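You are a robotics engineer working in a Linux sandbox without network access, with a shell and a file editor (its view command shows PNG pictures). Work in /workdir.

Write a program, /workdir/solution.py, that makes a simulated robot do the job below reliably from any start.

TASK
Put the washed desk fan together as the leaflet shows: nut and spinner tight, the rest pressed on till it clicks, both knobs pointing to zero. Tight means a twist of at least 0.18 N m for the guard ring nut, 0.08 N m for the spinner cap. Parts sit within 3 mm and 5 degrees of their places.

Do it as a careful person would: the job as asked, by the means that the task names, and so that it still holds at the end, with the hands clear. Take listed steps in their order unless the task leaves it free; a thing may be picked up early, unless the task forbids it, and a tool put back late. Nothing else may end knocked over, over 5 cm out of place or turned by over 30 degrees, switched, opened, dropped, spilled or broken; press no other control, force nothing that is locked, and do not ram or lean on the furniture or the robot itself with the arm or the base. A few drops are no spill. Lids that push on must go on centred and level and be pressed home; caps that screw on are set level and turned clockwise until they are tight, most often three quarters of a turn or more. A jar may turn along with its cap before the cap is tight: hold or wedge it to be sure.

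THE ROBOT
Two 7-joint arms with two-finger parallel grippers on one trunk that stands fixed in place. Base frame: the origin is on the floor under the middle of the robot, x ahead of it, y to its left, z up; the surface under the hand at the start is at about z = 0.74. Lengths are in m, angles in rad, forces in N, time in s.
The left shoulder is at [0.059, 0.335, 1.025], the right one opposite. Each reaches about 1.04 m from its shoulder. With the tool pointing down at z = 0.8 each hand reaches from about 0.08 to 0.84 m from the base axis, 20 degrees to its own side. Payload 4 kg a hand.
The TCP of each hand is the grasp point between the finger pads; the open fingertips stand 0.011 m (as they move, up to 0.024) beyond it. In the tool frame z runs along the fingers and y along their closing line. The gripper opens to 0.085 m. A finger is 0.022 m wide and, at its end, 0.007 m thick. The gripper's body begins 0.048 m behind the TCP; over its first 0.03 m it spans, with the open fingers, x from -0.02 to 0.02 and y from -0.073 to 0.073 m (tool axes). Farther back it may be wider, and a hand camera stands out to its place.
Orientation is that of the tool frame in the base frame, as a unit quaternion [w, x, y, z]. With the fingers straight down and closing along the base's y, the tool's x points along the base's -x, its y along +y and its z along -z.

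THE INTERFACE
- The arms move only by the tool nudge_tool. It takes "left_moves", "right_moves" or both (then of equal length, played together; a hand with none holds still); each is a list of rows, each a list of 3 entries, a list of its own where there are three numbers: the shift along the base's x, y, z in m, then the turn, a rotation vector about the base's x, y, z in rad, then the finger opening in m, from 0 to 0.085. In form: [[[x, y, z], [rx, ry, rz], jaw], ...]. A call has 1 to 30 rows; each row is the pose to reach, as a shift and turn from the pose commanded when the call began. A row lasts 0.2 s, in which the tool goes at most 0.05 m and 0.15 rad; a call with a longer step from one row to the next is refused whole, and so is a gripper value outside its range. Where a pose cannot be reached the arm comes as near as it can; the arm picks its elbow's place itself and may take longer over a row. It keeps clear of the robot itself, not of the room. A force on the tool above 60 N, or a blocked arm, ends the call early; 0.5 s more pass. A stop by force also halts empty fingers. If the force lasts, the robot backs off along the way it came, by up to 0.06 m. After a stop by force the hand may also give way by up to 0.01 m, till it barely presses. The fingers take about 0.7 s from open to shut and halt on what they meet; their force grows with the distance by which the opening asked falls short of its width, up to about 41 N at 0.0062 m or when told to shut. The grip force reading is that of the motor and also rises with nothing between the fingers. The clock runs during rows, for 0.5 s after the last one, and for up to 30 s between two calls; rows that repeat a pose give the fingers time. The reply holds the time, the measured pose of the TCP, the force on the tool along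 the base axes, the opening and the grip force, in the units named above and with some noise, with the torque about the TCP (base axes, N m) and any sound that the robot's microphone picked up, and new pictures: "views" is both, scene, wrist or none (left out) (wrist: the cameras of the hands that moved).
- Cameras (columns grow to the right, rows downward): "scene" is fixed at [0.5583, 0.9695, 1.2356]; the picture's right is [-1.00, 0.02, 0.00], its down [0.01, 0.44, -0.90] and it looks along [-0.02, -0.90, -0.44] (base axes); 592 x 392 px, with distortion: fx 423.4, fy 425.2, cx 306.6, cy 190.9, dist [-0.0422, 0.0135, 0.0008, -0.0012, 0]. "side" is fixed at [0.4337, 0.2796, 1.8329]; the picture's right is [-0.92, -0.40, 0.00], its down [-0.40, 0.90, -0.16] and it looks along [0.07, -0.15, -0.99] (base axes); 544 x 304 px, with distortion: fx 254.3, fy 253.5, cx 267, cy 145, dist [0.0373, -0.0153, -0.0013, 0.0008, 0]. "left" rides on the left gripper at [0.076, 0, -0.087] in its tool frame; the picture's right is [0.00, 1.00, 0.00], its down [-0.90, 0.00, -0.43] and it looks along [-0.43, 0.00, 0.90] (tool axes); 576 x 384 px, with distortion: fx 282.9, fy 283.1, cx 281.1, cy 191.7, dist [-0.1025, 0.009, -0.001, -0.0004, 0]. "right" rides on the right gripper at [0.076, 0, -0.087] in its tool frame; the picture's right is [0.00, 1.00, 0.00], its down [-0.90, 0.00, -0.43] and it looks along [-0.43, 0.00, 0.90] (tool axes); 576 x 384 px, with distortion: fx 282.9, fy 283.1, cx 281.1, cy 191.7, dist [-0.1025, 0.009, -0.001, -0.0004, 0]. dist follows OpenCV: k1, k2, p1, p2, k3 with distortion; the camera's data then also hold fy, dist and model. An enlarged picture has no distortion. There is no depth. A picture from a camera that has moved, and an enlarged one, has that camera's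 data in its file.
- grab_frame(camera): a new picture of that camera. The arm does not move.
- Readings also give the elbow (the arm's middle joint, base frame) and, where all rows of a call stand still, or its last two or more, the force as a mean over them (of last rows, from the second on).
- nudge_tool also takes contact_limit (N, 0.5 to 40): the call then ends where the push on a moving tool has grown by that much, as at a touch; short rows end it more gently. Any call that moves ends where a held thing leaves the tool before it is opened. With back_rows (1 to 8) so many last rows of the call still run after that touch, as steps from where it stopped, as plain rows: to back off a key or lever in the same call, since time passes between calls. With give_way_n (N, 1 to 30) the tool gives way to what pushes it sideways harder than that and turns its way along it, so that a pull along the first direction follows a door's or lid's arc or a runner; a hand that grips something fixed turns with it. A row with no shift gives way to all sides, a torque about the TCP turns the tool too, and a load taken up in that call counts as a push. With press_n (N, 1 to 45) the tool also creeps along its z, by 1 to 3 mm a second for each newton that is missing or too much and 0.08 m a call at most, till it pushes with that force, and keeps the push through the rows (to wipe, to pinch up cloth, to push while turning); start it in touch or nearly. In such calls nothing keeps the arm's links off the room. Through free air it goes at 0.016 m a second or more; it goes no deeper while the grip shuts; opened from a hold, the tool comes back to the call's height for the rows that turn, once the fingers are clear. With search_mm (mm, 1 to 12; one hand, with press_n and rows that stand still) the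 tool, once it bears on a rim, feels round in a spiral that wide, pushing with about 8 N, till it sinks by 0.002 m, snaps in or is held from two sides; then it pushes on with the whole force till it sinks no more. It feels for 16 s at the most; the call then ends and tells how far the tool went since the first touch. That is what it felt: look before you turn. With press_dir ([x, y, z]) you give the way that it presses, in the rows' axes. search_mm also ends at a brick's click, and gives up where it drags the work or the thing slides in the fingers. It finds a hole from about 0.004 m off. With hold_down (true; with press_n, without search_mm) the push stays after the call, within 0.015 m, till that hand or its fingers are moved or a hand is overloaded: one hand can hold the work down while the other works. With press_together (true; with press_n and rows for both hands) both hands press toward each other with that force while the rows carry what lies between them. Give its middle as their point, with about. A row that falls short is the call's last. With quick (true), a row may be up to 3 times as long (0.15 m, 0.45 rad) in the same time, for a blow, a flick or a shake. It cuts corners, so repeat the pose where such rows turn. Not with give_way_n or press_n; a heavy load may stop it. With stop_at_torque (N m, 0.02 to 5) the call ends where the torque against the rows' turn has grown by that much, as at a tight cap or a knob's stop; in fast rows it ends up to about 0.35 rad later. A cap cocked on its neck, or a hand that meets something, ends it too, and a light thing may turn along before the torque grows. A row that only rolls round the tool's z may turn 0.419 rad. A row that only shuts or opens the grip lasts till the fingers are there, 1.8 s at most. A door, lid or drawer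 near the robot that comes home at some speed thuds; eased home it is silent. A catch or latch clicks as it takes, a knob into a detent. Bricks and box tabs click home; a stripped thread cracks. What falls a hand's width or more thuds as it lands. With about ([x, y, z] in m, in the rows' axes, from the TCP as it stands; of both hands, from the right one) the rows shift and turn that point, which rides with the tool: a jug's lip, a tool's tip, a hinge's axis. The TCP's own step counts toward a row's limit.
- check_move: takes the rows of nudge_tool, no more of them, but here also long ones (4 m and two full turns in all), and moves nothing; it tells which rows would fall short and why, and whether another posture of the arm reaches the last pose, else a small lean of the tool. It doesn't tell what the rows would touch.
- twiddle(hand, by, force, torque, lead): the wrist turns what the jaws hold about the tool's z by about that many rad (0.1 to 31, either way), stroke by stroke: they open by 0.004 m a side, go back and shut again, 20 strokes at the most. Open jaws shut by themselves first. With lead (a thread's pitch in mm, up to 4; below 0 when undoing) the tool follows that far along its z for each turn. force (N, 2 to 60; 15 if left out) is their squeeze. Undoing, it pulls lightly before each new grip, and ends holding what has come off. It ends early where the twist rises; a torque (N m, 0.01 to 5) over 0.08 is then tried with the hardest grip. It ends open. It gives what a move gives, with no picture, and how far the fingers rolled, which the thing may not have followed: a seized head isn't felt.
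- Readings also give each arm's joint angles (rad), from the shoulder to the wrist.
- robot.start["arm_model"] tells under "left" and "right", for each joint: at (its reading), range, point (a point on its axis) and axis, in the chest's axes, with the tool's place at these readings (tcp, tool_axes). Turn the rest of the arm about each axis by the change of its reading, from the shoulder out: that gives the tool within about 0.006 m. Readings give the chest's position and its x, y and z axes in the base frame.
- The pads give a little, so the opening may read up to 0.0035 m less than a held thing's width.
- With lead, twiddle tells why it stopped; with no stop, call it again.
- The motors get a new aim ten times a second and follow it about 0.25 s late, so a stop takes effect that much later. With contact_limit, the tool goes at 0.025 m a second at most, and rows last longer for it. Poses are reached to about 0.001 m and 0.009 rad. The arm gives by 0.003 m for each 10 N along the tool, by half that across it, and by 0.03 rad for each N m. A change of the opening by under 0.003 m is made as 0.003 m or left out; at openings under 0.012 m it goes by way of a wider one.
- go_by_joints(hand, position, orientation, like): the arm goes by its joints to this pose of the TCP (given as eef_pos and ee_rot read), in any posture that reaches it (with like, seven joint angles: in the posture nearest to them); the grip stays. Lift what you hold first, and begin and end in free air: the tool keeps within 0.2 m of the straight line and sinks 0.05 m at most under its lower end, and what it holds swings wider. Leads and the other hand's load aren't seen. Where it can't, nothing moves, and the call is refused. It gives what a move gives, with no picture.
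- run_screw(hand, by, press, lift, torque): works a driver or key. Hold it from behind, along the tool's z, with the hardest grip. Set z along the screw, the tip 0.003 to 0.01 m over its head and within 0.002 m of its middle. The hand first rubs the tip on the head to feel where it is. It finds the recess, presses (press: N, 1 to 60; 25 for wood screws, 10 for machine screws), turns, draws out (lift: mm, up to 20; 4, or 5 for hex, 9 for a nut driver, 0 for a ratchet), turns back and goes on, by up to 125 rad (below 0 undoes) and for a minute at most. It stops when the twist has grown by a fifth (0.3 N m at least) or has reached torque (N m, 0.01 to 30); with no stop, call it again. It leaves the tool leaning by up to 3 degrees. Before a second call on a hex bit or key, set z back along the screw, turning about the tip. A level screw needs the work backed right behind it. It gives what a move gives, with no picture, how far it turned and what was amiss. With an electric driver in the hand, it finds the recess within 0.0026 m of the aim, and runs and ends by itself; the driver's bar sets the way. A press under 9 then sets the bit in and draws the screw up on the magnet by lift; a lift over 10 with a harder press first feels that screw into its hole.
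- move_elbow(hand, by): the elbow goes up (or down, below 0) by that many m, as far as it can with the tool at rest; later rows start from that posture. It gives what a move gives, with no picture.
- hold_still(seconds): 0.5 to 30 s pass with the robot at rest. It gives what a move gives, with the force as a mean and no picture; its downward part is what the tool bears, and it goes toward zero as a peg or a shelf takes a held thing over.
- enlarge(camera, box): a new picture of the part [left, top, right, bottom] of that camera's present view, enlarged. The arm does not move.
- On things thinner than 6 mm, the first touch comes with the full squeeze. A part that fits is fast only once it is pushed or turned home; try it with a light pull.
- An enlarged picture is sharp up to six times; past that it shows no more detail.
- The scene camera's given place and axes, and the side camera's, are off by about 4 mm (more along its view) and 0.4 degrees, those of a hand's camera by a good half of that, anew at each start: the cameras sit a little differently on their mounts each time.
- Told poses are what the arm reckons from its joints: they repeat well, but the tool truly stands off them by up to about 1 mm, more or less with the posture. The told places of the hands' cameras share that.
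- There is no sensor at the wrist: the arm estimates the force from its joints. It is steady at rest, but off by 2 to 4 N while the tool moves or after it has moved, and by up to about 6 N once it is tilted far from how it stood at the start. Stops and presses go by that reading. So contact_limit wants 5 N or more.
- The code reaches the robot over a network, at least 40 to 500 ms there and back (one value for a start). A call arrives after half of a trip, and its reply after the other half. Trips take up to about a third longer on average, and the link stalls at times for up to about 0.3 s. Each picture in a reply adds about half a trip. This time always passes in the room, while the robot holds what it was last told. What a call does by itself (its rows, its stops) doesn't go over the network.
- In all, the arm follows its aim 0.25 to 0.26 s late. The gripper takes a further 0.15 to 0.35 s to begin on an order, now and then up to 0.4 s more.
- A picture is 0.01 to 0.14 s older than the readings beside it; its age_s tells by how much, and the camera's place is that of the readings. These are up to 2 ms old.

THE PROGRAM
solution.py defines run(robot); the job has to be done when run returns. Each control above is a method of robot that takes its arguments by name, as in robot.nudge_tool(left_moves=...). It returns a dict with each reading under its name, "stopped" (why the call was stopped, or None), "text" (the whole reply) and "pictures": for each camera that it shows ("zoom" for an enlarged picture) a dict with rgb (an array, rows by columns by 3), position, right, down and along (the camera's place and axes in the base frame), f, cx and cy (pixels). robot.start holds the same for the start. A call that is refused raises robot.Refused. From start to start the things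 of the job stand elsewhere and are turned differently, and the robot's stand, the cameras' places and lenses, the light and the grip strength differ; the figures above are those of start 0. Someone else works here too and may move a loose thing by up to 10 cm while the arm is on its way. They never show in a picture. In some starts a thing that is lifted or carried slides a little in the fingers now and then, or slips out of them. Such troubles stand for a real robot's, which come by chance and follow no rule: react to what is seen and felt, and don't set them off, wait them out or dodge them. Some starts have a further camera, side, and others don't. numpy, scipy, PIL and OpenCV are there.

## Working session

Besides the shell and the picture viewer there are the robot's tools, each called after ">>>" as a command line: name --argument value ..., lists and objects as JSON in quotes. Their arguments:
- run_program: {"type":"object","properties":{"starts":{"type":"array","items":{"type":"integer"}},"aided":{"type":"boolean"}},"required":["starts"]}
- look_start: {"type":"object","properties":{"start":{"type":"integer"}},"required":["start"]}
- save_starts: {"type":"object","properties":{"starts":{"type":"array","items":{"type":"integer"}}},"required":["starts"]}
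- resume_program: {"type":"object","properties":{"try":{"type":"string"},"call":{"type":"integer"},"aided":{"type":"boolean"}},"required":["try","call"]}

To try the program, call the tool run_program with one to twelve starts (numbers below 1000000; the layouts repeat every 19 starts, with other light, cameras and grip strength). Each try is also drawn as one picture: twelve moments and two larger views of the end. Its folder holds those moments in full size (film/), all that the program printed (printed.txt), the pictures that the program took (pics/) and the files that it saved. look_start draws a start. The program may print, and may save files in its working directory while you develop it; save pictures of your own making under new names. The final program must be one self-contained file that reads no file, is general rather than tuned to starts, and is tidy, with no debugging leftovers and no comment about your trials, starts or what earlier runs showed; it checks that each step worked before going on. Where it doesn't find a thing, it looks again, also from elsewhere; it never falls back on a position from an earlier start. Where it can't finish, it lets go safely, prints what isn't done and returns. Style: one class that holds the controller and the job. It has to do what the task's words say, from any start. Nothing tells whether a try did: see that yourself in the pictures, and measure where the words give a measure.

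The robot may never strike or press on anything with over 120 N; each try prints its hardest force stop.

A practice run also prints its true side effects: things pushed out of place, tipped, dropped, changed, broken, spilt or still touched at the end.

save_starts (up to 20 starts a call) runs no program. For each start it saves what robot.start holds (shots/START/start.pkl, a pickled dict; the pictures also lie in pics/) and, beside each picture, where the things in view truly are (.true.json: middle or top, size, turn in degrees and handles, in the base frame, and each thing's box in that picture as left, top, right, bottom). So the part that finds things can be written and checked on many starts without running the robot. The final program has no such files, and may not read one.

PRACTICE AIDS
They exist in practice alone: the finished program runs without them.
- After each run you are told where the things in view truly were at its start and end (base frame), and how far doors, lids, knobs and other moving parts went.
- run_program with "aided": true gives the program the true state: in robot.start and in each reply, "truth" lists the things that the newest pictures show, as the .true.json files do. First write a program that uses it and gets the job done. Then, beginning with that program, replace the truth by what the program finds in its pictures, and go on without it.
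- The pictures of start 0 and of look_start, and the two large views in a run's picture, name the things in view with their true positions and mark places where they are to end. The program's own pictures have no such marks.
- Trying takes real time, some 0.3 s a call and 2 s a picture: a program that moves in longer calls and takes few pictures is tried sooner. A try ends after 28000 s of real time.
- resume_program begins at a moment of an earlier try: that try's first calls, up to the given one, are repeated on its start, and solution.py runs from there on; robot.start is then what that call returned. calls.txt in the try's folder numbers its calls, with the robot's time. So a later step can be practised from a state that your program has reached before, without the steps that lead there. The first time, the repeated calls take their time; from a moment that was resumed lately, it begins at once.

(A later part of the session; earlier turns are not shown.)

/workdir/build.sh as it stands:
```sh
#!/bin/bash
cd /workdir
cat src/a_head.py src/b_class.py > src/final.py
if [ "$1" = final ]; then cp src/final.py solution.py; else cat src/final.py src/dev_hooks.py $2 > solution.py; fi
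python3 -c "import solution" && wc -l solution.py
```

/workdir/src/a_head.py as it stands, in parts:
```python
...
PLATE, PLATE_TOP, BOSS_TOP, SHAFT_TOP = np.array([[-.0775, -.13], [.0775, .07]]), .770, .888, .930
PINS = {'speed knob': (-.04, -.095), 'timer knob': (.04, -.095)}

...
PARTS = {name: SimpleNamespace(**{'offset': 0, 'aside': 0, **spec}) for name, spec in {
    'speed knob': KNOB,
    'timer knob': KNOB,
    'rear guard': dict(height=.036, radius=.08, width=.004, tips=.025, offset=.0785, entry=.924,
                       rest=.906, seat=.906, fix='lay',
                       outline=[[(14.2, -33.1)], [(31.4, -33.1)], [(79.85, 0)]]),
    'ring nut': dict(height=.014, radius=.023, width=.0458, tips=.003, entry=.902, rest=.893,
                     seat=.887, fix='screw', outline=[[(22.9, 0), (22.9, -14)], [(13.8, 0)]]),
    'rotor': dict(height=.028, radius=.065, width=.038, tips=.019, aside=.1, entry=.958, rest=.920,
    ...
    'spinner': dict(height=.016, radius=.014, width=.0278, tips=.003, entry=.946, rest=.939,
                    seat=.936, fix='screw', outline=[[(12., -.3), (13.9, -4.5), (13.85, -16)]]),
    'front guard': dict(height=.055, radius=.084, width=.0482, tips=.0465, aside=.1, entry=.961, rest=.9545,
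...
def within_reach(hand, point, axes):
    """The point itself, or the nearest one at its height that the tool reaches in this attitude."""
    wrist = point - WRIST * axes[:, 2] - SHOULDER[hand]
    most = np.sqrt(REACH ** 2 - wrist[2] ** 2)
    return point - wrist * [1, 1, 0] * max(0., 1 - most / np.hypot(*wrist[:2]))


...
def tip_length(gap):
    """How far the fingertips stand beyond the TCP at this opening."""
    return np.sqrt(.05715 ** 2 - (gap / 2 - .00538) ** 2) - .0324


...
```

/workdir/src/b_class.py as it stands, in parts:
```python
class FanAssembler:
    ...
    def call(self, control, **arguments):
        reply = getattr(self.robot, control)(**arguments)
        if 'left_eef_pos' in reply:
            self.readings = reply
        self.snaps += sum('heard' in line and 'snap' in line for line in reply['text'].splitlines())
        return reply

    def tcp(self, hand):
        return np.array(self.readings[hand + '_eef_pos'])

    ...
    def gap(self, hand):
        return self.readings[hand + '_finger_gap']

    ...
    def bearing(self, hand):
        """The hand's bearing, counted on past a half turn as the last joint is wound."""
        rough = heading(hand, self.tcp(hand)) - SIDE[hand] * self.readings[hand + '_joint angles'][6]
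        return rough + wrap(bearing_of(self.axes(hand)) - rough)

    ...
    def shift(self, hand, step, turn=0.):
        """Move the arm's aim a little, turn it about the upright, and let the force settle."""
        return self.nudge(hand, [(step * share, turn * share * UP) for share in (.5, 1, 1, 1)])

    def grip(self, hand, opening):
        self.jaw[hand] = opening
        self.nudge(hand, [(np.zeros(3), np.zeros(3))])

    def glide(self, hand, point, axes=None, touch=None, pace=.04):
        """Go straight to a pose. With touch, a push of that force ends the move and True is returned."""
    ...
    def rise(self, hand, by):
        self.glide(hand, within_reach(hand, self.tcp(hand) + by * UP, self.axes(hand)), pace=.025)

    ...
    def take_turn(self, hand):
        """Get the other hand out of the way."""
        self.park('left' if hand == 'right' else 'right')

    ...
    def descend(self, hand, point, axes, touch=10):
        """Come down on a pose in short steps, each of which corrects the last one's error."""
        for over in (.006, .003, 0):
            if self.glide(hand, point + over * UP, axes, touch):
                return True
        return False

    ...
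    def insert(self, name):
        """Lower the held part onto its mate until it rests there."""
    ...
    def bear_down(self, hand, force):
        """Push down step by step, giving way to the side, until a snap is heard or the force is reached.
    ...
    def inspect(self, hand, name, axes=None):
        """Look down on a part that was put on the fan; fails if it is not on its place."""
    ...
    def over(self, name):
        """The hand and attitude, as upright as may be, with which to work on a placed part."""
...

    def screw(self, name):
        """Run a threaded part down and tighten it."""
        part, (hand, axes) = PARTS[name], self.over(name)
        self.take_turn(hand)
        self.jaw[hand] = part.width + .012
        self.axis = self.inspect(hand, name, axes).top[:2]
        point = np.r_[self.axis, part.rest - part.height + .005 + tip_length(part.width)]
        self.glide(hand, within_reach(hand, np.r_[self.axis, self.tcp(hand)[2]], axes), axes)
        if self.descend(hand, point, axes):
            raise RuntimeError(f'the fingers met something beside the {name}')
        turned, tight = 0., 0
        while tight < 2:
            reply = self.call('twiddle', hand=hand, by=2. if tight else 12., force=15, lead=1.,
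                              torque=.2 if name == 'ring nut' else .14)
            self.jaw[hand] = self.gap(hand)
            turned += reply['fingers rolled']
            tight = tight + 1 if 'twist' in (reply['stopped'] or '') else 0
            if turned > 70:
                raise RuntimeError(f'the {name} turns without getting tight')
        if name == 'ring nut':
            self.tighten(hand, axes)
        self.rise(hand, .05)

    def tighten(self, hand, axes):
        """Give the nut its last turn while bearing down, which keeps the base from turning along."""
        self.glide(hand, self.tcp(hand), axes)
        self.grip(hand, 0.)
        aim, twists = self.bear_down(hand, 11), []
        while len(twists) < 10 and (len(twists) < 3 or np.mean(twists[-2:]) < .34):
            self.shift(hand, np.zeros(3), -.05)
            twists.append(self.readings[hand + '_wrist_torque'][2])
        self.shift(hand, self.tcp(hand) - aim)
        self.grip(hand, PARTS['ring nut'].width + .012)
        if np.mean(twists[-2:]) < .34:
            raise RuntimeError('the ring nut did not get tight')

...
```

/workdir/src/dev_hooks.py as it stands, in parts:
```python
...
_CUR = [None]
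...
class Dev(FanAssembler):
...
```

```bash
cd /workdir && grep -n "fit speed" runs/015_start0/log.txt | head -2; awk '/> fit speed/{c++} c==1' runs/015_start0/log.txt | cut -c1-260 | head -60
```

```text
100: 155.9 #96 > fit speed knob
141: 198.1 #125 > fit speed knob
 155.9 #96 > fit speed knob
 155.9 #96 > pick speed knob
 159.3 #97       . left [0.4705 0.4771 1.    ] F [-0.3, 0.4, 1.0] Tz -0.13 gap 0.0851 q7 -0.241   
 160.5 #98       . left [0.4707 0.4763 0.9801] F [0.5, 1.1, 2.0] Tz 0.05 gap 0.0851 q7 -0.276   
 160.5 #100     fit[21] locate speed knob [0.5241 0.4947 0.761 ] d [ 0.1 -1.3  0. ] tilt 0.000 share 0.98
 160.5 #100 > plan_grasp speed knob left -1.4794551751010354
 160.5 #100   plan lean 0.00 twist 1.23 top [0.     0.     0.0111]
 165.1 #101       . left [0.5241 0.4346 0.9797] F [0.4, 1.6, 0.1] Tz 0.01 gap 0.0399 q7 -1.524   
 166.8 #102       . left [0.5239 0.4339 0.8401] F [0.1, 0.7, 0.7] Tz -0.05 gap 0.0399 q7 -1.604   
 166.8 #103     fit[22] pick speed knob [0.525  0.4947 0.761 ] d [0.8 0.  0. ] tilt 0.000 share 0.62
 168.3 #104       . left [0.5248 0.4948 0.8401] F [-0.2, -0.4, 0.0] Tz -0.16 gap 0.0399 q7 -1.468   
 169.5 #105       . left [0.5252 0.4953 0.8223] F [-0.6, 0.5, 0.7] Tz -0.01 gap 0.0399 q7 -1.473   
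 172.2 #106       . left [0.5255 0.4945 0.778 ] F [-0.1, 0.7, 2.5] Tz 0.21 gap 0.0399 q7 -1.51 {'contact_limit': 10}  
 173.4 #107       . left [0.5244 0.4945 0.7748] F [0.0, 0.8, 2.7] Tz 0.19 gap 0.0399 q7 -1.517 {'contact_limit': 10}  
 174.6 #108       . left [0.5251 0.4945 0.7727] F [0.4, 0.8, 2.2] Tz 0.14 gap 0.0399 q7 -1.511 {'contact_limit': 10}  
 175.7 #109       . left [0.5252 0.4946 0.7729] F [0.4, 0.9, 2.4] Tz 0.14 gap 0.0277 q7 -1.511   
 175.7 #109 > check_hold
 175.7 #110     fit[23] check_hold speed knob [0.5258 0.4941 0.7592] d [ 0.6 -0.7 -2. ] tilt 0.043 share 0.93
 175.7 #110   hold [0.0002 0.     0.0117] lean 0.000 view (array([-0.0005,  0.0006,  0.0137]), np.float64(-0.04278893876357327))
 175.7 #110   TRUE hold [ 0.4 -0.2 11.4] tilt 0 yaw -174.0 mine -174.5
 177.4 #111       . left [0.5254 0.4946 0.8225] F [-0.3, 0.0, -1.3] Tz -0.06 gap 0.0277 q7 -1.475   
 177.4 #111 > sight_place speed knob
 179.2 #112       . left [0.5257 0.4945 0.9771] F [-0.1, 0.3, 0.2] Tz -0.1 gap 0.0277 q7 -1.41   
 182.8 #113       . left [0.6254 0.0506 0.9767] F [-0.6, 0.3, 1.3] Tz 0.07 gap 0.0277 q7 -0.595   
 182.8 #114     fit[24] sight_place disc [0.6869 0.0442 0.77  ] d [0.2 0.2 0. ] tilt 0.000 share 1.00
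 182.8 #114   axis [0.5925 0.0857] yaw 89.1
 182.8 #114 > insert speed knob
 184.3 #115       . left [0.6746 0.0506 0.973 ] F [-0.8, 0.8, -0.3] Tz -0.06 gap 0.0277 q7 -0.433   
 188.1 #116       . left [0.6812 0.0478 0.8883] F [-0.1, -0.6, 1.3] Tz 0.13 gap 0.0 q7 -0.496 {'contact_limit': 10}  STOP stopped in row 3 (left hand): the held thing left the tool; the commanded pose is now the measured one
 188.1 #116 !! insert RuntimeError('the speed knob slipped out of the fingers')
 188.1 #116 > recover
 189.3 #117       . left [0.6812 0.048  0.8884] F [-0.1, -0.5, 1.0] Tz 0.11 gap 0.0122 q7 -0.496   
 190.8 #118       . left [0.6801 0.0475 0.9485] F [0.5, -0.3, -0.5] Tz -0.18 gap 0.0122 q7 -0.436   
 190.8 #118 > find_fan
 192.6 #119       . left [0.6368 0.0675 1.06  ] F [0.1, 0.7, -0.3] Tz -0.1 gap 0.0851 q7 -0.433   
 194.2 #120       . left [0.6363 0.0684 1.06  ] F [0.7, -0.2, 0.7] Tz -0.07 gap 0.0851 q7 -0.279   
 196.7 #122       . left [0.6371 0.1067 1.0604] F [0.8, -0.4, 0.1] Tz 0.02 gap 0.0851 q7 -0.232   
 198.1 #123       . left [0.6367 0.1078 1.0002] F [0.2, -0.1, 0.9] Tz -0.06 gap 0.0851 q7 -0.276   
 198.1 #124     fit[25] see_dials disc [0.6868 0.0441 0.77  ] d [-1.2  0.1  0. ] tilt 0.000 share 1.00
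 198.1 #125     fit[26] see_dials disc [0.6881 0.1242 0.77  ] d [0.1 0.2 0. ] tilt 0.000 share 1.00
 198.1 #125   axis [0.5925 0.0856] yaw 89.1
```

View /workdir/runs/015_start0/film.png

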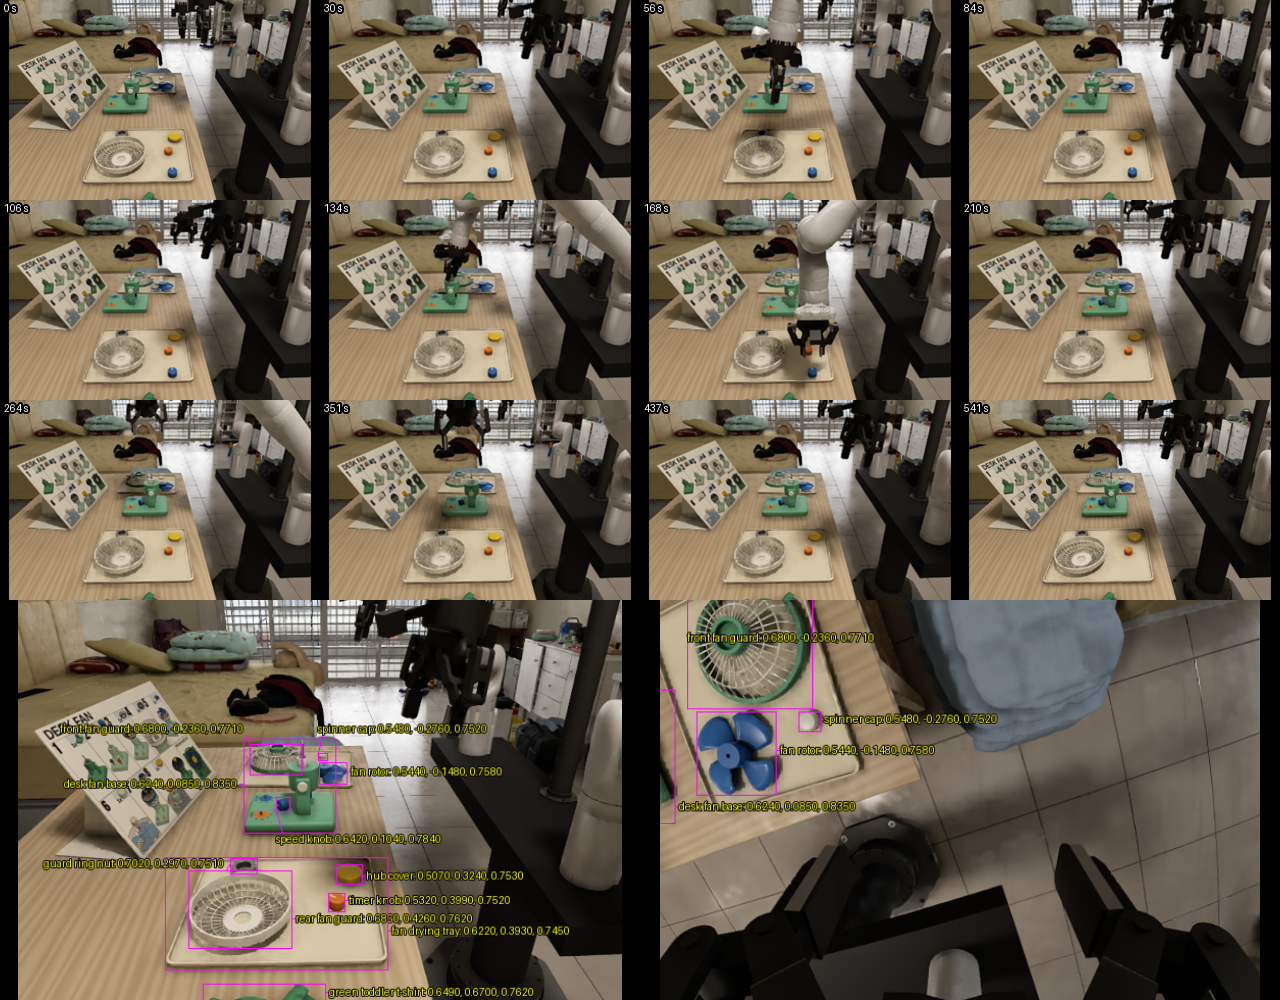

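```bash
cd /workdir && cat > dev/holds.py <<'EOF'
import sys,re,glob
for f in sorted(sum([glob.glob('runs/%s*/log.txt'%a) for a in sys.argv[1:]],[])):
    print(f); line=''
    for l in open(f):
        if '> pick' in l:
            if line: print(line)
            line='  %-12s'%l.split('> pick')[1].strip()
        m=re.search(r'hold \[(.*?)\] lean (\S+) view \(array\(\[(.*?)\]\), np.float64\((.*?)\)',l)
        if m: line+=' | H '+' '.join('%.1f'%(float(x)*1e3) for x in m[1].split())+' l'+m[2]
        m=re.search(r'TRUE hold \[(.*?)\] tilt (\S+) yaw (\S+) mine (\S+)',l)
        if m: line+=' T '+' '.join(m[1].split())+' t'+m[2]+(' dy%.1f'%(float(m[3])-float(m[4])) if 'knob' in line else '')
        if 'proud' in l: line+=' |'+l.split('#')[1].split(' ',1)[1].rstrip()
        if 'pointer err' in l: line+=' pe'+l.split()[-1]
    print(line)
EOF
python3 dev/holds.py 015
```

```text
runs/015_start0/log.txt
  speed knob   | H 0.2 0.0 11.7 l0.000 T 0.4 -0.2 11.4 t0 dy0.5
  speed knob  
  speed knob  
  speed knob  
  speed knob  
runs/015_start1/log.txt
  speed knob   | H 1.7 0.0 15.0 l0.297 T 2.2 -0.8 14.7 t0 dy0.0 | H 1.7 0.0 15.0 l0.297 T 1.1 0.8 15.1 t0 dy0.0 |  proud 1.6 off [ 0.1 -0.2] pe-0.8 pe-0.5
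  timer knob   | H -0.6 0.0 11.7 l-0.001 T -0.1 -0.6 11.3 t0 dy0.6 | H -0.6 0.0 11.7 l-0.001 T -0.3 -0.6 11.7 t0 dy0.0 |  proud 1.6 off [ 0.3 -0.4] pe0.2 pe-0.4
  rear guard   | H 0.4 -78.5 14.5 l0.004 T 1.7 -78.5 14.5 t0 | H 0.4 -78.5 14.5 l0.004 T 1.4 -78.5 14.4 t0 |  proud -0.7 off [-1.1  0.4]
  ring nut     | H -0.5 0.0 10.8 l-0.002 T 0. -0.4 11.1 t0 | H -0.5 0.0 10.8 l-0.002 T -0.2 -0.3 11. t0 |  proud 0.4 off [-0.8  0.3]
  rotor        | H 0.5 0.0 16.1 l0.149 T 0.8 0.5 15.7 t0 | H 0.5 0.0 16.1 l0.149 T 1. 0.1 15.5 t0 |  proud -0.7 off [-0.1 -0.4]
  spinner      | H 0.7 0.0 11.0 l0.000 T 0.6 0.1 11.2 t0 | H 0.7 0.0 11.0 l0.000 T -0. -0.1 11.1 t0 |  proud 0.4 off [ 0.5 -0.3]
  front guard  | H 1.2 0.0 15.5 l0.153 T 0.3 -0.5 14.5 t0 | H 1.2 0.0 15.5 l0.153 T 0.7 0.3 15. t0 |  proud 1.6 off [ 0.1 -0.1]
  hub cover    | H 1.2 0.0 12.2 l-0.000 T 0.2 0.2 12.7 t0 | H 1.2 0.0 12.2 l-0.000 T 0.3 -0.1 12.8 t0 |  proud 1.7 off [-0.   0.1]
runs/015_start3/log.txt
  speed knob   | H -0.5 0.0 15.8 l-0.000 T -1.2 -0.2 16.3 t0 dy-0.2 | H 0.8 0.2 15.9 l0.055 T -1.1 -0.3 16.6 t0 dy0.6 |  proud 2.1 off [ 0.6 -0. ] pe0.5 pe0.6
  timer knob   | H -0.5 0.0 11.3 l-0.001 T 0.7 -0.2 10.7 t0 dy0.5 | H 1.0 0.4 11.0 l0.110 T 0.9 0.4 11.6 t0 dy-0.2 |  proud 2.6 off [-0.2 -0.3] pe-0.8 pe-0.8
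  rear guard   | H -0.3 -78.5 14.3 l-0.004 T 1.4 -77.6 14.7 t0 | H -0.4 -78.0 15.7 l-0.011 T 2.1 -77.3 16.1 t1 |  proud -1.4 off [-1.3  0.7]
  ring nut     | H 0.1 0.0 10.3 l0.006 T -0. -0.5 10.7 t0 | H 0.1 0.0 10.3 l0.006 T 0.5 -0.1 10.6 t0 |  proud 0.2 off [0.1 0.1]
  rotor        | H -0.5 0.0 13.8 l-0.004 T -0.5 0.2 14.2 t0 | H -0.5 0.0 13.8 l-0.004 T -0.5 -0.6 14.5 t0 |  proud 0.6 off [0.4 0.2]
  spinner      | H 0.3 0.0 11.7 l-0.003 T 0.8 -0. 11.8 t0 | H 0.3 0.0 11.7 l-0.003 T 1. -0.2 11.3 t0 |  proud 0.2 off [-0.2 -0.1]
  front guard  | H 0.3 0.0 13.0 l-0.000 T -0.9 -0.3 12.6 t0 | H 0.3 0.0 13.0 l-0.000 T -0.4 -0.3 13.3 t0 |  proud 1.6 off [1.4 0.3]
  hub cover    | H -0.5 0.0 12.5 l0.002 T -0.6 0.2 12.7 t0 | H -0.5 0.0 12.5 l0.002 T -0.6 -0.9 12.6 t0 |  proud 1.5 off [0.2 0.3]
runs/015_start5/log.txt
  speed knob   | H -0.2 0.0 11.1 l-0.000 T -0.1 1.2 11.7 t0 dy1.6 | H -0.2 0.0 11.1 l-0.000 T -1. 0.9 11. t0 dy-0.1 |  proud 1.7 off [-0.3  0. ] pe-0.6
  timer knob   | H 0.3 0.0 10.8 l0.000 T -0.1 -1.1 10.5 t0 dy0.5 | H 0.3 0.0 10.8 l0.000 T 1. 1. 10.5 t0 dy0.2 |  proud 1.9 off [-0.2 -0.4] pe-0.1 pe0.1
  rear guard   | H -0.4 78.5 14.6 l0.002 T -2.4 77.9 14.7 t0 | H -0.4 78.5 14.6 l0.002 T -2.9 78.1 15.3 t0 |  proud -0.9 off [0.2 0.3]
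  ring nut     | H 0.3 0.0 11.5 l0.000 T -0.4 0.7 11.8 t0 | H 0.3 0.0 11.5 l0.000 T -0.1 0.5 12.1 t0 |  proud -0.0 off [0.1 0.3]
  rotor        | H 0.2 0.0 13.7 l0.002 T 0.1 0.1 13.8 t0 | H 0.2 0.0 13.7 l0.002 T 0.3 -0.6 13.3 t0 |  proud -0.1 off [0.2 0.1]
  spinner      | H -0.5 0.0 17.1 l-0.006 T -0.9 -0.1 18.9 t0 | H -0.5 0.0 17.1 l-0.006 T -0.4 -0.7 19.1 t0 |  proud 2.4 off [0.7 0.5]
  front guard  | H -0.6 0.0 13.1 l-0.002 T -0.9 -0.3 13.9 t0 | H -0.6 0.0 13.1 l-0.002 T -1. 0.1 13.9 t0 |  proud 2.3 off [ 0.4 -0. ]
  hub cover    | H 0.6 0.0 14.3 l0.152 T -0.6 -1.1 14.3 t0 | H 0.6 0.0 14.3 l0.152 T 0.1 0.6 14.1 t0 |  proud 1.8 off [0.4 0. ]
runs/015_start6/log.txt
  speed knob   | H -0.3 0.0 16.7 l-0.000 T -0.9 0.8 16.3 t0 dy0.2 | H -0.3 0.0 16.7 l-0.000 T -0.2 0.6 16.3 t0 dy0.2 |  proud 1.6 off [-0.4 -0.8] pe-0.2
  timer knob   | H 0.4 0.0 15.4 l0.005 T -0.1 -0.4 15. t0 dy0.4 | H 0.4 0.0 15.4 l0.005 T 0.3 1. 15.1 t0 dy0.0 |  proud 1.8 off [-0.1 -0.1] pe-0.0 pe-0.4
  rear guard   | H -0.0 -78.5 14.4 l0.000 T 1.9 -77.3 14.2 t0 | H -0.0 -78.5 14.4 l0.000 T 1.6 -77.7 13.9 t0 |  proud -1.1 off [-0.9 -0.8]
  ring nut     | H 0.1 0.0 11.0 l0.002 T -0.4 1. 11.2 t0 | H 0.1 0.0 11.0 l0.002 T -0.6 0.9 11.7 t0 |  proud 0.3 off [ 0.2 -0.1]
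  rotor        | H 0.1 0.0 15.8 l0.155 T -0.6 0.1 15.8 t0 | H 0.1 0.0 15.8 l0.155 T 0. -0.3 15.6 t0 |  proud -0.0 off [-0.1  0.2]
  spinner      | H 1.3 0.0 19.1 l0.153 T 1.3 -0.3 19.1 t0 | H 1.3 0.0 19.1 l0.153 T 1.1 0.7 19. t0 |  proud 0.4 off [-0.  -0.1]
  front guard  | H 1.0 0.0 15.1 l0.149 T 0.3 -0.4 15.8 t0 | H 1.0 0.0 15.1 l0.149 T 0.7 -0. 15.1 t0 |  proud 1.8 off [0.4 0.2]
  hub cover    | H -0.1 0.0 13.2 l-0.002 T -0.7 0.7 13. t0 | H -0.1 0.0 13.2 l-0.002 T -0.7 0.5 12.3 t0 |  proud 1.3 off [ 0.3 -0.5]
runs/015_start8/log.txt
  speed knob   | H 0.4 0.0 11.4 l0.002 T -0.2 0. 12.1 t0 dy-0.3 | H 0.4 0.0 11.4 l0.002 T -0.6 -0.3 11.2 t0 dy-1.0 |  proud 1.5 off [-0.4 -0.2] pe-1.5 pe-1.7
  timer knob   | H 0.1 0.0 11.1 l-0.005 T 0.3 -0.4 11.8 t0 dy-0.9 | H -0.7 0.2 10.9 l-0.049 T -0.3 0.4 11. t0 dy-0.3 |  proud 2.2 off [-0.3 -0.1] pe-0.3
  rear guard   | H -0.5 -78.5 14.4 l0.000 T -0.9 -78.6 14.4 t0 | H -0.5 -78.5 14.4 l0.000 T -0.9 -78.4 15. t0 |  proud -0.5 off [-0.  -1.1]
  ring nut     | H -0.6 0.0 11.2 l-0.002 T -1. -0. 11.4 t0 | H -0.6 0.0 11.2 l-0.002 T -1.1 -0.2 11.4 t0 |  proud 5.5 off [ 0.3 -0.2]
  rotor        | H -0.2 0.0 13.5 l0.001 T -0. 0.2 13.7 t0 | H -0.2 0.0 13.5 l0.001 T -0.5 -0.6 13.4 t0 |  proud 0.0 off [-0.4  0.2]
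  spinner      | H -0.5 0.0 11.0 l-0.000 T -0.7 -0.2 11.1 t0 | H -0.5 0.0 11.0 l-0.000 T -0.4 -0.1 11.5 t0 |  proud 0.4 off [ 0.1 -0.1]
  front guard  | H 0.2 0.0 13.4 l0.008 T -0.4 -0. 14.1 t0 | H 0.2 0.0 13.4 l0.008 T -0.4 -0.2 13.8 t0 |  proud 1.8 off [ 0.  -0.2]
  hub cover    | H 0.5 0.0 12.9 l0.008 T -0.2 -0.4 13. t0 | H 0.5 0.0 12.9 l0.008 T -0.3 -0.1 12.8 t0 |  proud 1.3 off [-0.  -0.5]
```

```bash
cd /workdir && grep -E "> pick|  hold|proud" runs/013_start0/log.txt | sed -E 's/np.float64\((.{6}).*/\1/' | cut -c1-150; grep -h "inspect .* d \[" runs/015_*/log.txt | sed -E 's/.*inspect (.*) \[.*d (\[.*\]) tilt.*share/\1 \2/' | sort | awk '{k=$1" "$2; if($1=="rotor"||$1=="spinner"||$1=="setknob")k=$1; $1=""; a[k]=a[k] $0 ";"} END{for(k in a) print k": "a[k]}' | sed -E 's/ (guard|nut|cover) / /g; s/  +/ /g'
```

```text
 154.1 #96 > pick speed knob
 174.1 #110   hold [0.0003 0.     0.0109] lean -0.003 view (array([-0.0005,  0.0006,  0.0124]), -0.032
 189.9 #117   hold [ 0.0018 -0.0001  0.0099] lean 0.100 view (array([0.001 , 0.0005, 0.0114]), 0.0700
 195.0 #121   proud 3.2 off [ 0.1 -0.2]
 209.2 #132 > pick timer knob
 230.8 #146   hold [-0.0006  0.      0.0115] lean 0.002 view (array([-0.0009,  0.0006,  0.0125]), 0.0008
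 247.8 #153   hold [-0.0006  0.      0.0115] lean 0.002 view (array([-0.0009,  0.0006,  0.0125]), 0.0008
 252.8 #157   proud 1.4 off [-0. -0.]
 289.5 #181 > pick rear guard
 306.8 #195   hold [-0.0003  0.0785  0.0137] lean 0.003 view (array([0.    , 0.0787, 0.0146]), 0.0016
 318.0 #202   hold [-0.0003  0.0785  0.0137] lean 0.003 view (array([0.    , 0.0787, 0.0146]), 0.0016
 323.5 #206   proud -0.2 off [-0.1  0.6]
 328.8 #211 > pick ring nut
 346.7 #224   hold [-0.0001  0.      0.0103] lean 0.004 view (array([-0.0007,  0.0004,  0.0119]), 0.0295
 356.8 #231   hold [-0.0001  0.      0.0103] lean 0.004 view (array([-0.0007,  0.0004,  0.0119]), 0.0295
 362.0 #235   proud 0.3 off [0.3 0.4]
 598.5 #258 > pick rotor
 620.2 #273   hold [0.0008 0.     0.0162] lean 0.150 view (array([-0.0005,  0.0001,  0.0192]), 0.1770
 650.0 #291 > pick rotor
 671.9 #306   hold [0.0017 0.     0.016 ] lean 0.156 view (array([-0.0005, -0.    ,  0.0197]), 0.1790
 699.0 #322 > pick rotor
 720.9 #337   hold [0.0008 0.     0.0157] lean 0.150 view (array([-0.0005,  0.0004,  0.0183]), 0.1607
 747.9 #353 > pick rotor
 770.0 #368   hold [0.0007 0.     0.016 ] lean 0.158 view (array([-0.001 , -0.0002,  0.0192]), 0.1868
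 797.1 #384 > pick rotor
 819.0 #399   hold [0.0007 0.     0.0153] lean 0.152 view (array([-0.0017,  0.0003,  0.0188]), 0.1798
rotor: [-0.1 -0. -0.7] 0.88; [-0.1 -0.3 -0.4] 0.96; [-0.3 0. 0.1] 0.93; [-0.3 0.1 0.6] 0.89; [0.1 0. 0.3] 0.89;
ring nut: [ 0.1 -0.7 0. ] 0.97; [ 0.3 -0.2 0.7] 0.96; [ 3. 2. -1.] 0.99; [-0.1 0. -0.6] 0.90; [-0.2 -0.1 0.7] 0.93; [-0.3 0.3 -0.6] 0.84; [-0.3 0.4 -5.9] 1.00; [-0.4 1. -0.8] 0.96; [-0.4 -0. -1. ] 0.94; [0.5 1.6 0. ] 0.99; [2.2 0.3 0.1] 0.98;
rear guard: [ 0.3 -0.5 0.4] 0.58; [ 0.6 -0.2 1. ] 0.56; [ 1.1 -0.5 0.3] 0.64; [-0. -0.4 -0.8] 0.59; [-0.6 -0. 0.3] 0.68;
hub cover: [ 0.1 -0.4 1.8] 0.99; [ 0.2 -0.2 0.6] 1.00; [-0.2 0.2 -0.7] 1.00; [0.2 0.1 1.1] 1.00; [0.2 0.2 0.4] 0.99; [0.2 0.2 0.7] 1.00;
spinner: [ 0.1 -0.4 1.6] 1.00; [ 0.2 -0.1 1.5] 1.00; [ 0.4 -0. 2.4] 1.00; [-0. 0.3 1.4] 1.00; [-0.1 1.2 1.5] 1.00; [-1.1 -0.5 2.1] 1.00; [-1.5 -0.1 1.2] 1.00; [0. 0. 1.3] 1.00; [0.4 0.1 1.9] 1.00; [0.7 0.2 1.3] 1.00;
setknob: [ 0. -0.1 0. ] 1.00; [ 0. -0. 0.] 0.87; [ 0.2 -0.2 0. ] 1.00; [ 0.3 -0.1 0. ] 1.00; [ 0.3 -0.2 0. ] 1.00; [ 0.4 -0.1 0. ] 1.00; [ 0.4 -0.1 0. ] 1.00; [ 0.5 -0.4 0. ] 1.00; [-0. -0.3 0. ] 0.96; [-0. -0. 0.] 0.83; [-0.1 0.1 0. ] 0.98; [0. 0.1 0. ] 1.00; [0.1 0.1 0. ] 1.00; [0.1 0.3 0. ] 1.00; [0.1 0.4 0. ] 1.00; [0.3 0.4 0. ] 1.00; [0.4 0.2 0. ] 1.00;
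front guard: [ 0.2 0.5 -0.4] 0.95; [ 0.2 -0.2 -1.5] 0.95; [ 0.3 0.2 -1.9] 0.92; [ 0.8 -0.2 -0.3] 0.95; [-0.1 -0.1 -0.6] 0.95; [-0.3 -0.2 -1.7] 0.97; [-0.4 -0.5 -0.9] 0.96; [-0.5 -0.7 0.1] 0.96; [-0.7 -0.3 -2.2] 0.97;
```

```bash
cd /workdir && awk '/> shift_base/{c=1} /> fit speed/{c=0} c' runs/015_start0/log.txt | grep "gap 0.026" | cut -c1-120; cat > /tmp/x.py <<'EOF'

def run(robot):
    s = _CUR[0] = Dev(robot); hand='right'
    s.jaw[hand]=s.gap(hand)
    def tr(tag):
        s.call('grab_frame',camera='scene'); s.call('grab_frame',camera=hand)
        n,b=_TRUTH['spinner cap'],_TRUTH['desk fan base']
        r=s.readings
        print(tag,s.tcp(hand),'brg %.1f'%np.degrees(s.bearing(hand)),'F',r[hand+'_force'],'Tz',r[hand+'_wrist_torque'][2],'gap',s.gap(hand),'part',n['yaw'],'base',b['yaw'],'rel',n['yaw']-b['yaw'],'rotor',_TRUTH['fan rotor']['yaw']-b['yaw'])
    tr('start')
    for tq in (.05,.05,.08):
        r=s.call('twiddle',hand=hand,by=12.,force=15,lead=1.,torque=tq); s.jaw[hand]=s.gap(hand); tr('tw %s %s %s'%(tq,r['fingers rolled'],r['strokes']))
    s.grip(hand,0.); tr('grip')
    Z=np.zeros(3)
    aim=s.bear_down(hand,11); tr('press')
    for k in range(16):
        s.shift(hand,Z,-.06); tr('turn%d'%k)
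    s.shift(hand,s.tcp(hand)-aim); tr('relax')
    s.grip(hand,.06); tr('open')
    print('\n'.join(l for l in _LOG if '***' in l))
EOF
./build.sh x /tmp/x.py
```

```text
1178 solution.py
```

>>> resume_program --try "015_start8" --call 315 --aided true

```text
start 8: the program ran to its end; ended at 847 s after 74 calls; force stops 0; side effects: none; picture: runs/016_start8/film.png
truly, at the start (base frame, m): desk fan base middle [0.541, 0.031, 0.835], turned -94.0 degrees; rear fan guard middle [0.558, 0.387, 0.762], turned 91.0 degrees; fan rotor middle [0.455, -0.18, 0.758], turned -163.0 degrees; speed knob middle [0.41, 0.406, 0.752], turned 47.0 degrees; timer knob middle [0.509, 0.278, 0.752], turned -85.0 degrees; guard ring nut middle [0.593, 0.243, 0.751], turned 11.0 degrees; spinner cap middle [0.418, -0.296, 0.752], turned -93.0 degrees; front fan guard middle [0.591, -0.267, 0.771], turned -93.0 degrees; hub cover middle [0.414, 0.231, 0.753], turned 87.0 degrees; fan drying tray middle [0.532, -0.232, 0.745], turned -93.0 degrees; fan drying tray middle [0.522, 0.33, 0.745], turned -90.0 degrees
truly, at the end (base frame, m): desk fan base middle [0.546, 0.036, 0.835], turned -101.0 degrees; rear fan guard middle [0.575, 0.029, 0.888], turned 41.0 degrees; fan rotor middle [0.576, 0.03, 0.906], turned -150.0 degrees; speed knob middle [0.491, 0.087, 0.779], turned -103.0 degrees; timer knob middle [0.475, 0.009, 0.779], turned -102.0 degrees; guard ring nut middle [0.575, 0.03, 0.88], turned 29.0 degrees; spinner cap middle [0.575, 0.03, 0.928], turned -65.0 degrees; front fan guard middle [0.591, -0.267, 0.771], turned -93.0 degrees; hub cover middle [0.414, 0.231, 0.753], turned 87.0 degrees; fan drying tray middle [0.532, -0.232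, 0.745], turned -93.0 degrees; desk fan leaflet middle [0.867, 0.187, 0.873], turned -111.0 degrees; fan drying tray middle [0.522, 0.33, 0.745], turned -90.0 degrees; green toddler t-shirt middle [0.55, 0.619, 0.762], its own corners (two of the hem, then the upper outer ends) [[0.595, 0.563, 0.756], [0.564, 0.566, 0.741], [0.579, 0.623, 0.741], [0.446, 0.566, 0.741]], the middle of its top edge [0.534, 0.654, 0.744], 23% lying open
0.0408 part -53.0 base -101.0 rel 48.0 rotor -49.0
grip [0.5755 0.0294 0.9499] brg -70.8 F [0.6, 0.7, -0.3] Tz 0.15 gap 0.0272 part -53.0 base -101.0 rel 48.0 rotor -49.0
press [0.5754 0.0294 0.9499] brg -70.9 F [-1.7, -1.1, 11.2] Tz 0.08 gap 0.0272 part -53.0 base -101.0 rel 48.0 rotor -49.0
turn0 [0.5754 0.0294 0.9498] brg -73.7 F [-2.4, -1.8, 11.2] Tz 0.22 gap 0.0272 part -56.0 base -101.0 rel 45.0 rotor -49.0
turn1 [0.5754 0.0293 0.9497] brg -77.3 F [-2.6, -2.2, 12.7] Tz 0.19 gap 0.0272 part -59.0 base -101.0 rel 42.0 rotor -49.0
turn2 [0.5754 0.0294 0.9496] brg -81.0 F [-2.1, -1.4, 12.7] Tz 0.1 gap 0.0272 part -62.0 base -101.0 rel 39.0 rotor -49.0
turn3 [0.5754 0.0294 0.9495] brg -84.3 F [-2.5, -0.9, 11.8] Tz -0.01 gap 0.0272 part -65.0 base -101.0 rel 36.0 rotor -49.0
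turn4 [0.5754 0.0294 0.9493] brg -87.2 F [-2.1, -0.1, 12.0] Tz 0.36 gap 0.0275 part -65.0 base -101.0 rel 36.0 rotor -49.0
turn5 [0.5755 0.0295 0.9488] brg -90.5 F [-2.0, 0.0, 11.0] Tz 0.45 gap 0.0272 part -65.0 base -101.0 rel 36.0 rotor -49.0
turn6 [0.5755 0.0297 0.9484] brg -94.1 F [-0.4, -0.8, 11.1] Tz 0.57 gap 0.0272 part -65.0 base -101.0 rel 36.0 rotor -49.0
turn7 [0.5754 0.0298 0.9482] brg -97.2 F [-1.7, -1.4, 12.1] Tz 0.49 gap 0.0272 part -65.0 base -101.0 rel 36.0 rotor -49.0
turn8 [0.5754 0.03   0.9478] brg -100.9 F [1.2, 0.2, 9.7] Tz 0.59 gap 0.0275 part -65.0 base -101.0 rel 36.0 rotor -49.0
turn9 [0.5753 0.0299 0.9479] brg -104.5 F [1.6, 1.3, 8.5] Tz 0.27 gap 0.0275 part -65.0 base -101.0 rel 36.0 rotor -49.0
turn10 [0.5753 0.0301 0.9476] brg -107.7 F [2.2, 1.3, 8.0] Tz 0.26 gap 0.0281 part -65.0 base -101.0 rel 36.0 rotor -49.0
turn11 [0.5753 0.0297 0.9474] brg -111.4 F [1.6, -0.1, 8.6] Tz 0.43 gap 0.0281 part -65.0 base -101.0 rel 36.0 rotor -49.0
turn12 [0.5755 0.03   0.9471] brg -115.2 F [1.6, -1.2, 5.7] Tz 0.2 gap 0.0281 part -65.0 base -101.0 rel 36.0 rotor -49.0
turn13 [0.5756 0.0299 0.9469] brg -118.7 F [-0.7, -0.3, 5.8] Tz -0.02 gap 0.0275 part -65.0 base -101.0 rel 36.0 rotor -49.0
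turn14 [0.5755 0.0298 0.9468] brg -121.8 F [0.1, 1.6, 6.4] Tz 0.02 gap 0.0272 part -65.0 base -101.0 rel 36.0 rotor -49.0
turn15 [0.5756 0.0299 0.9466] brg -125.5 F [-1.2, 1.3, 7.5] Tz 0.07 gap 0.0272 part -65.0 base -101.0 rel 36.0 rotor -49.0
relax [0.5756 0.0299 0.9466] brg -125.7 F [-0.3, 2.1, -0.2] Tz -0.04 gap 0.0272 part -65.0 base -101.0 rel 36.0 rotor -49.0
open [0.5756 0.0299 0.9466] brg -125.8 F [0.2, 1.5, 0.1] Tz -0.02 gap 0.06 part -65.0 base -101.0 rel 36.0 rotor -49.0
```

```bash
cd /workdir && head -5 runs/016_start8/printed.txt; grep -A22 "> shift_base" runs/015_start3/log.txt | cut -c1-110 | tail -16; for n in 8 1 3 5 6; do echo == $n; grep -A16 "> tighten" runs/015_start$n/log.txt | sed -E 's/.*F (\[.*\]) Tz (\S+) gap.*/\2/' | tr '\n' ' '| cut -c1-200; echo; done
```

```text
start [0.5752 0.0296 0.9503] brg -112.8 F [2.2, 0.3, -1.9] Tz 0.06 gap 0.0411 part -33.0 base -101.0 rel 68.0 rotor -48.0
tw 0.05 6.126 4 [0.5755 0.0293 0.9496] brg -64.7 F [2.0, -0.6, -0.4] Tz 0.06 gap 0.0408 part -46.0 base -101.0 rel 55.0 rotor -49.0
tw 0.05 0.017 2 [0.5755 0.0293 0.9497] brg -66.6 F [1.4, -0.7, -0.1] Tz 0.17 gap 0.0408 part -48.0 base -101.0 rel 53.0 rotor -49.0
tw 0.08 0.035 2 [0.5754 0.0294 0.9498] brg -70.7 F [0.6, 0.6, -0.7] Tz 0.17 gap 0.0408 part -53.0 base -101.0 rel 48.0 rotor -49.0
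grip [0.5755 0.0294 0.9499] brg -70.8 F [0.6, 0.7, -0.3] Tz 0.15 gap 0.0272 part -53.0 base -101.0 rel 48.0 rotor -49.0
 150.6 #85       . left [0.6396 0.0039 0.9013] F [0.6, -1.3, 0.0] Tz 0.1 gap 0.0503 q7 -0.361 {'contact_limit'
 151.8 #86       . left [0.6405 0.0051 0.8985] F [0.4, -1.8, -0.8] Tz 0.05 gap 0.0503 q7 -0.354 {'contact_limi
 153.0 #87       . left [0.6394 0.0042 0.895 ] F [0.9, -0.9, -1.5] Tz 0.06 gap 0.0503 q7 -0.367 {'contact_limi
 154.9 #88       . left [0.6399 0.0043 0.8961] F [0.9, 0.1, -0.9] Tz 0.39 gap 0.0266 q7 -0.36   
 156.5 #89       . left [0.6401 0.0043 0.9062] F [1.1, 0.5, -9.2] Tz -0.05 gap 0.0266 q7 -0.349   
 159.1 #90       . left [0.5495 0.0047 0.9072] F [0.2, -1.6, -8.7] Tz 0.1 gap 0.0266 q7 -0.539   
 161.1 #91       . left [0.5504 0.0038 0.8961] F [1.3, -2.6, -2.6] Tz 0.3 gap 0.0266 q7 -0.545   
 163.1 #92       . left [0.5501 0.0044 0.8963] F [0.1, -1.7, -0.9] Tz 0.09 gap 0.0503 q7 -0.545   
 164.9 #93       . left [0.5493 0.0037 0.9742] F [-0.4, -1.4, -0.9] Tz 0.01 gap 0.0503 q7 -0.45   
 164.9 #93 > find_fan
 166.5 #94       . left [0.55   0.0042 1.0795] F [0.4, -0.2, -1.8] Tz -0.15 gap 0.0503 q7 -0.365   
 169.9 #95       . left [0.4195 0.4499 1.08  ] F [-1.2, -2.7, -1.8] Tz 0.07 gap 0.0503 q7 -0.005   
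 173.4 #96       . right [ 0.6039 -0.043   1.0798] F [-0.3, -0.7, -0.4] Tz 0.08 gap 0.0851 q7 -0.173   
 174.6 #97       . right [ 0.603  -0.0423  1.0604] F [1.2, -0.1, -0.5] Tz 0.17 gap 0.0851 q7 -0.187   
 177.4 #99       . right [ 0.5965 -0.0015  1.06  ] F [0.0, -0.6, 0.0] Tz 0.17 gap 0.0851 q7 -0.244   
 178.8 #100       . right [ 0.5958 -0.002   1.0005] F [0.2, -0.3, -1.5] Tz 0.17 gap 0.0851 q7 -0.278   
== 8
 579.0 #234 > tighten left 0.08 -0.1 -0.31 0.0 -0.05 0.53 0.3 0.44 0.21 0.07 -0.14  597.0 #245 > inspect left ring nut -0.15 0.01  599.6 #248     fit[43] inspect ring nut [0.5747 0.0303 0.886 ] d [ 3.

== 1
 672.1 #238 > tighten left 0.09 0.09 0.36 0.17 0.05 -0.04 0.27 0.48 0.04 0.12 -0.15  694.7 #249 > inspect left ring nut -0.1 -0.05  698.0 #252     fit[44] inspect ring nut [0.5497 0.1307 0.887 ] d [ 0

== 3
 971.9 #299 > tighten left 0.1 0.04 0.31 0.22 0.16 0.06 0.11 0.3 0.46 0.39 0.31 0.08 0.05  993.1 #312 > inspect left ring nut -0.02  994.6 #314     fit[49] inspect ring nut [ 0.5426 -0.0071  0.887 ] d

== 5
 622.7 #238 > tighten left -0.17 -0.14 0.19 0.13 -0.04 0.21 0.31 0.34 0.17 0.56 -0.1 -0.07 -0.01  644.7 #251 > inspect left ring nut -0.28 -0.03 

== 6
 607.4 #228 > tighten left 0.08 -0.13 -0.03 -0.27 -0.08 0.38 0.41 0.35 0.15 0.08 0.02  628.9 #239 > inspect left ring nut 0.07 0.05  631.9 #242     fit[43] inspect ring nut [0.5566 0.1477 0.8862] d [-
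```

```bash
cd /workdir && cat > dev/ed.py <<'EOF'
import re
class F:
    def __init__(f,p): f.p=p; f.s=open(p).read()
    def rep(f,a,b,cnt=1):
        assert f.s.count(a)==cnt,(a,f.s.count(a)); f.s=f.s.replace(a,b); f.save()
    def span(f,name):
        m=re.search(r'    def %s\(self.*?(?=\n    def |\n    # |\n\ndef )'%name,f.s,re.S) or re.search(r'^def %s\(.*?(?=\n\n\S|\Z)'%name,f.s,re.S|re.M)
        assert m,name; return m
    def method(f,name,new):
        m=f.span(name); f.s=f.s[:m.start()]+new.strip('\n')+'\n'+f.s[m.end():]; f.save()
    def drop(f,name):
        m=f.span(name); f.s=f.s[:m.start()]+f.s[m.end():].lstrip('\n'); f.save()
    def save(f): open(f.p,'w').write(f.s)
A,B,H=F('/workdir/src/a_head.py'),F('/workdir/src/b_class.py'),F('/workdir/src/dev_hooks.py')
EOF
python3 - <<'EOF'
import sys; sys.path.insert(0,'dev')
from ed import *
B.method('screw','''
    def screw(self, name):
        """Run a threaded part down, taking aim anew every two turns, and tighten it."""
        part, (hand, axes) = PARTS[name], self.over(name)
        self.take_turn(hand)
        for _ in range(7):
            self.jaw[hand] = part.width + .012
            top = self.inspect(hand, name, axes).top
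            self.axis = top[:2]
            tips = np.clip(top[2], part.seat + .001, part.rest) - part.height + .003
            self.glide(hand, within_reach(hand, np.r_[self.axis, self.tcp(hand)[2]], axes), axes)
            if self.descend(hand, np.r_[self.axis, tips + tip_length(part.width)], axes):
                raise RuntimeError(f'the fingers met something beside the {name}')
            reply = self.call('twiddle', hand=hand, by=11., force=15, lead=1000 * PITCH, torque=part.torque)
            self.jaw[hand] = self.gap(hand)
            home = top[2] - reply['fingers rolled'] / (2 * np.pi) * PITCH < part.seat + .002
            tight = home and 'twist' in (reply['stopped'] or '')
            if tight and name == 'ring nut':
                self.tighten(hand, axes)
            self.rise(hand, .04)
            if tight:
                return
        raise RuntimeError(f'the {name} does not get tight on its seat')
''')
B.rep('''        self.glide(hand, self.tcp(hand), axes)
        self.grip(hand, 0.)
        aim, twists''','''        nut = PARTS['ring nut']
        self.glide(hand, np.r_[self.tcp(hand)[:2], nut.seat - .009 + tip_length(nut.width)], axes)
        self.grip(hand, 0.)
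        aim, twists''')
B.rep("self.grip(hand, PARTS['ring nut'].width + .012)","self.grip(hand, nut.width + .012)")
A.rep("seat=.887, fix='screw',","seat=.887, fix='screw', torque=.2,")
A.rep("seat=.936, fix='screw', outline=[[(12., -.3), (13.9, -4.5), (13.85, -16)]]","seat=.936, fix='screw', torque=.125, outline=[[(12., -.3), (14.03, -4.5), (14., -16)]]")
A.rep("PINS = {","PITCH = .001\nPINS = {")
EOF
./build.sh
```

```text
1160 solution.py
```

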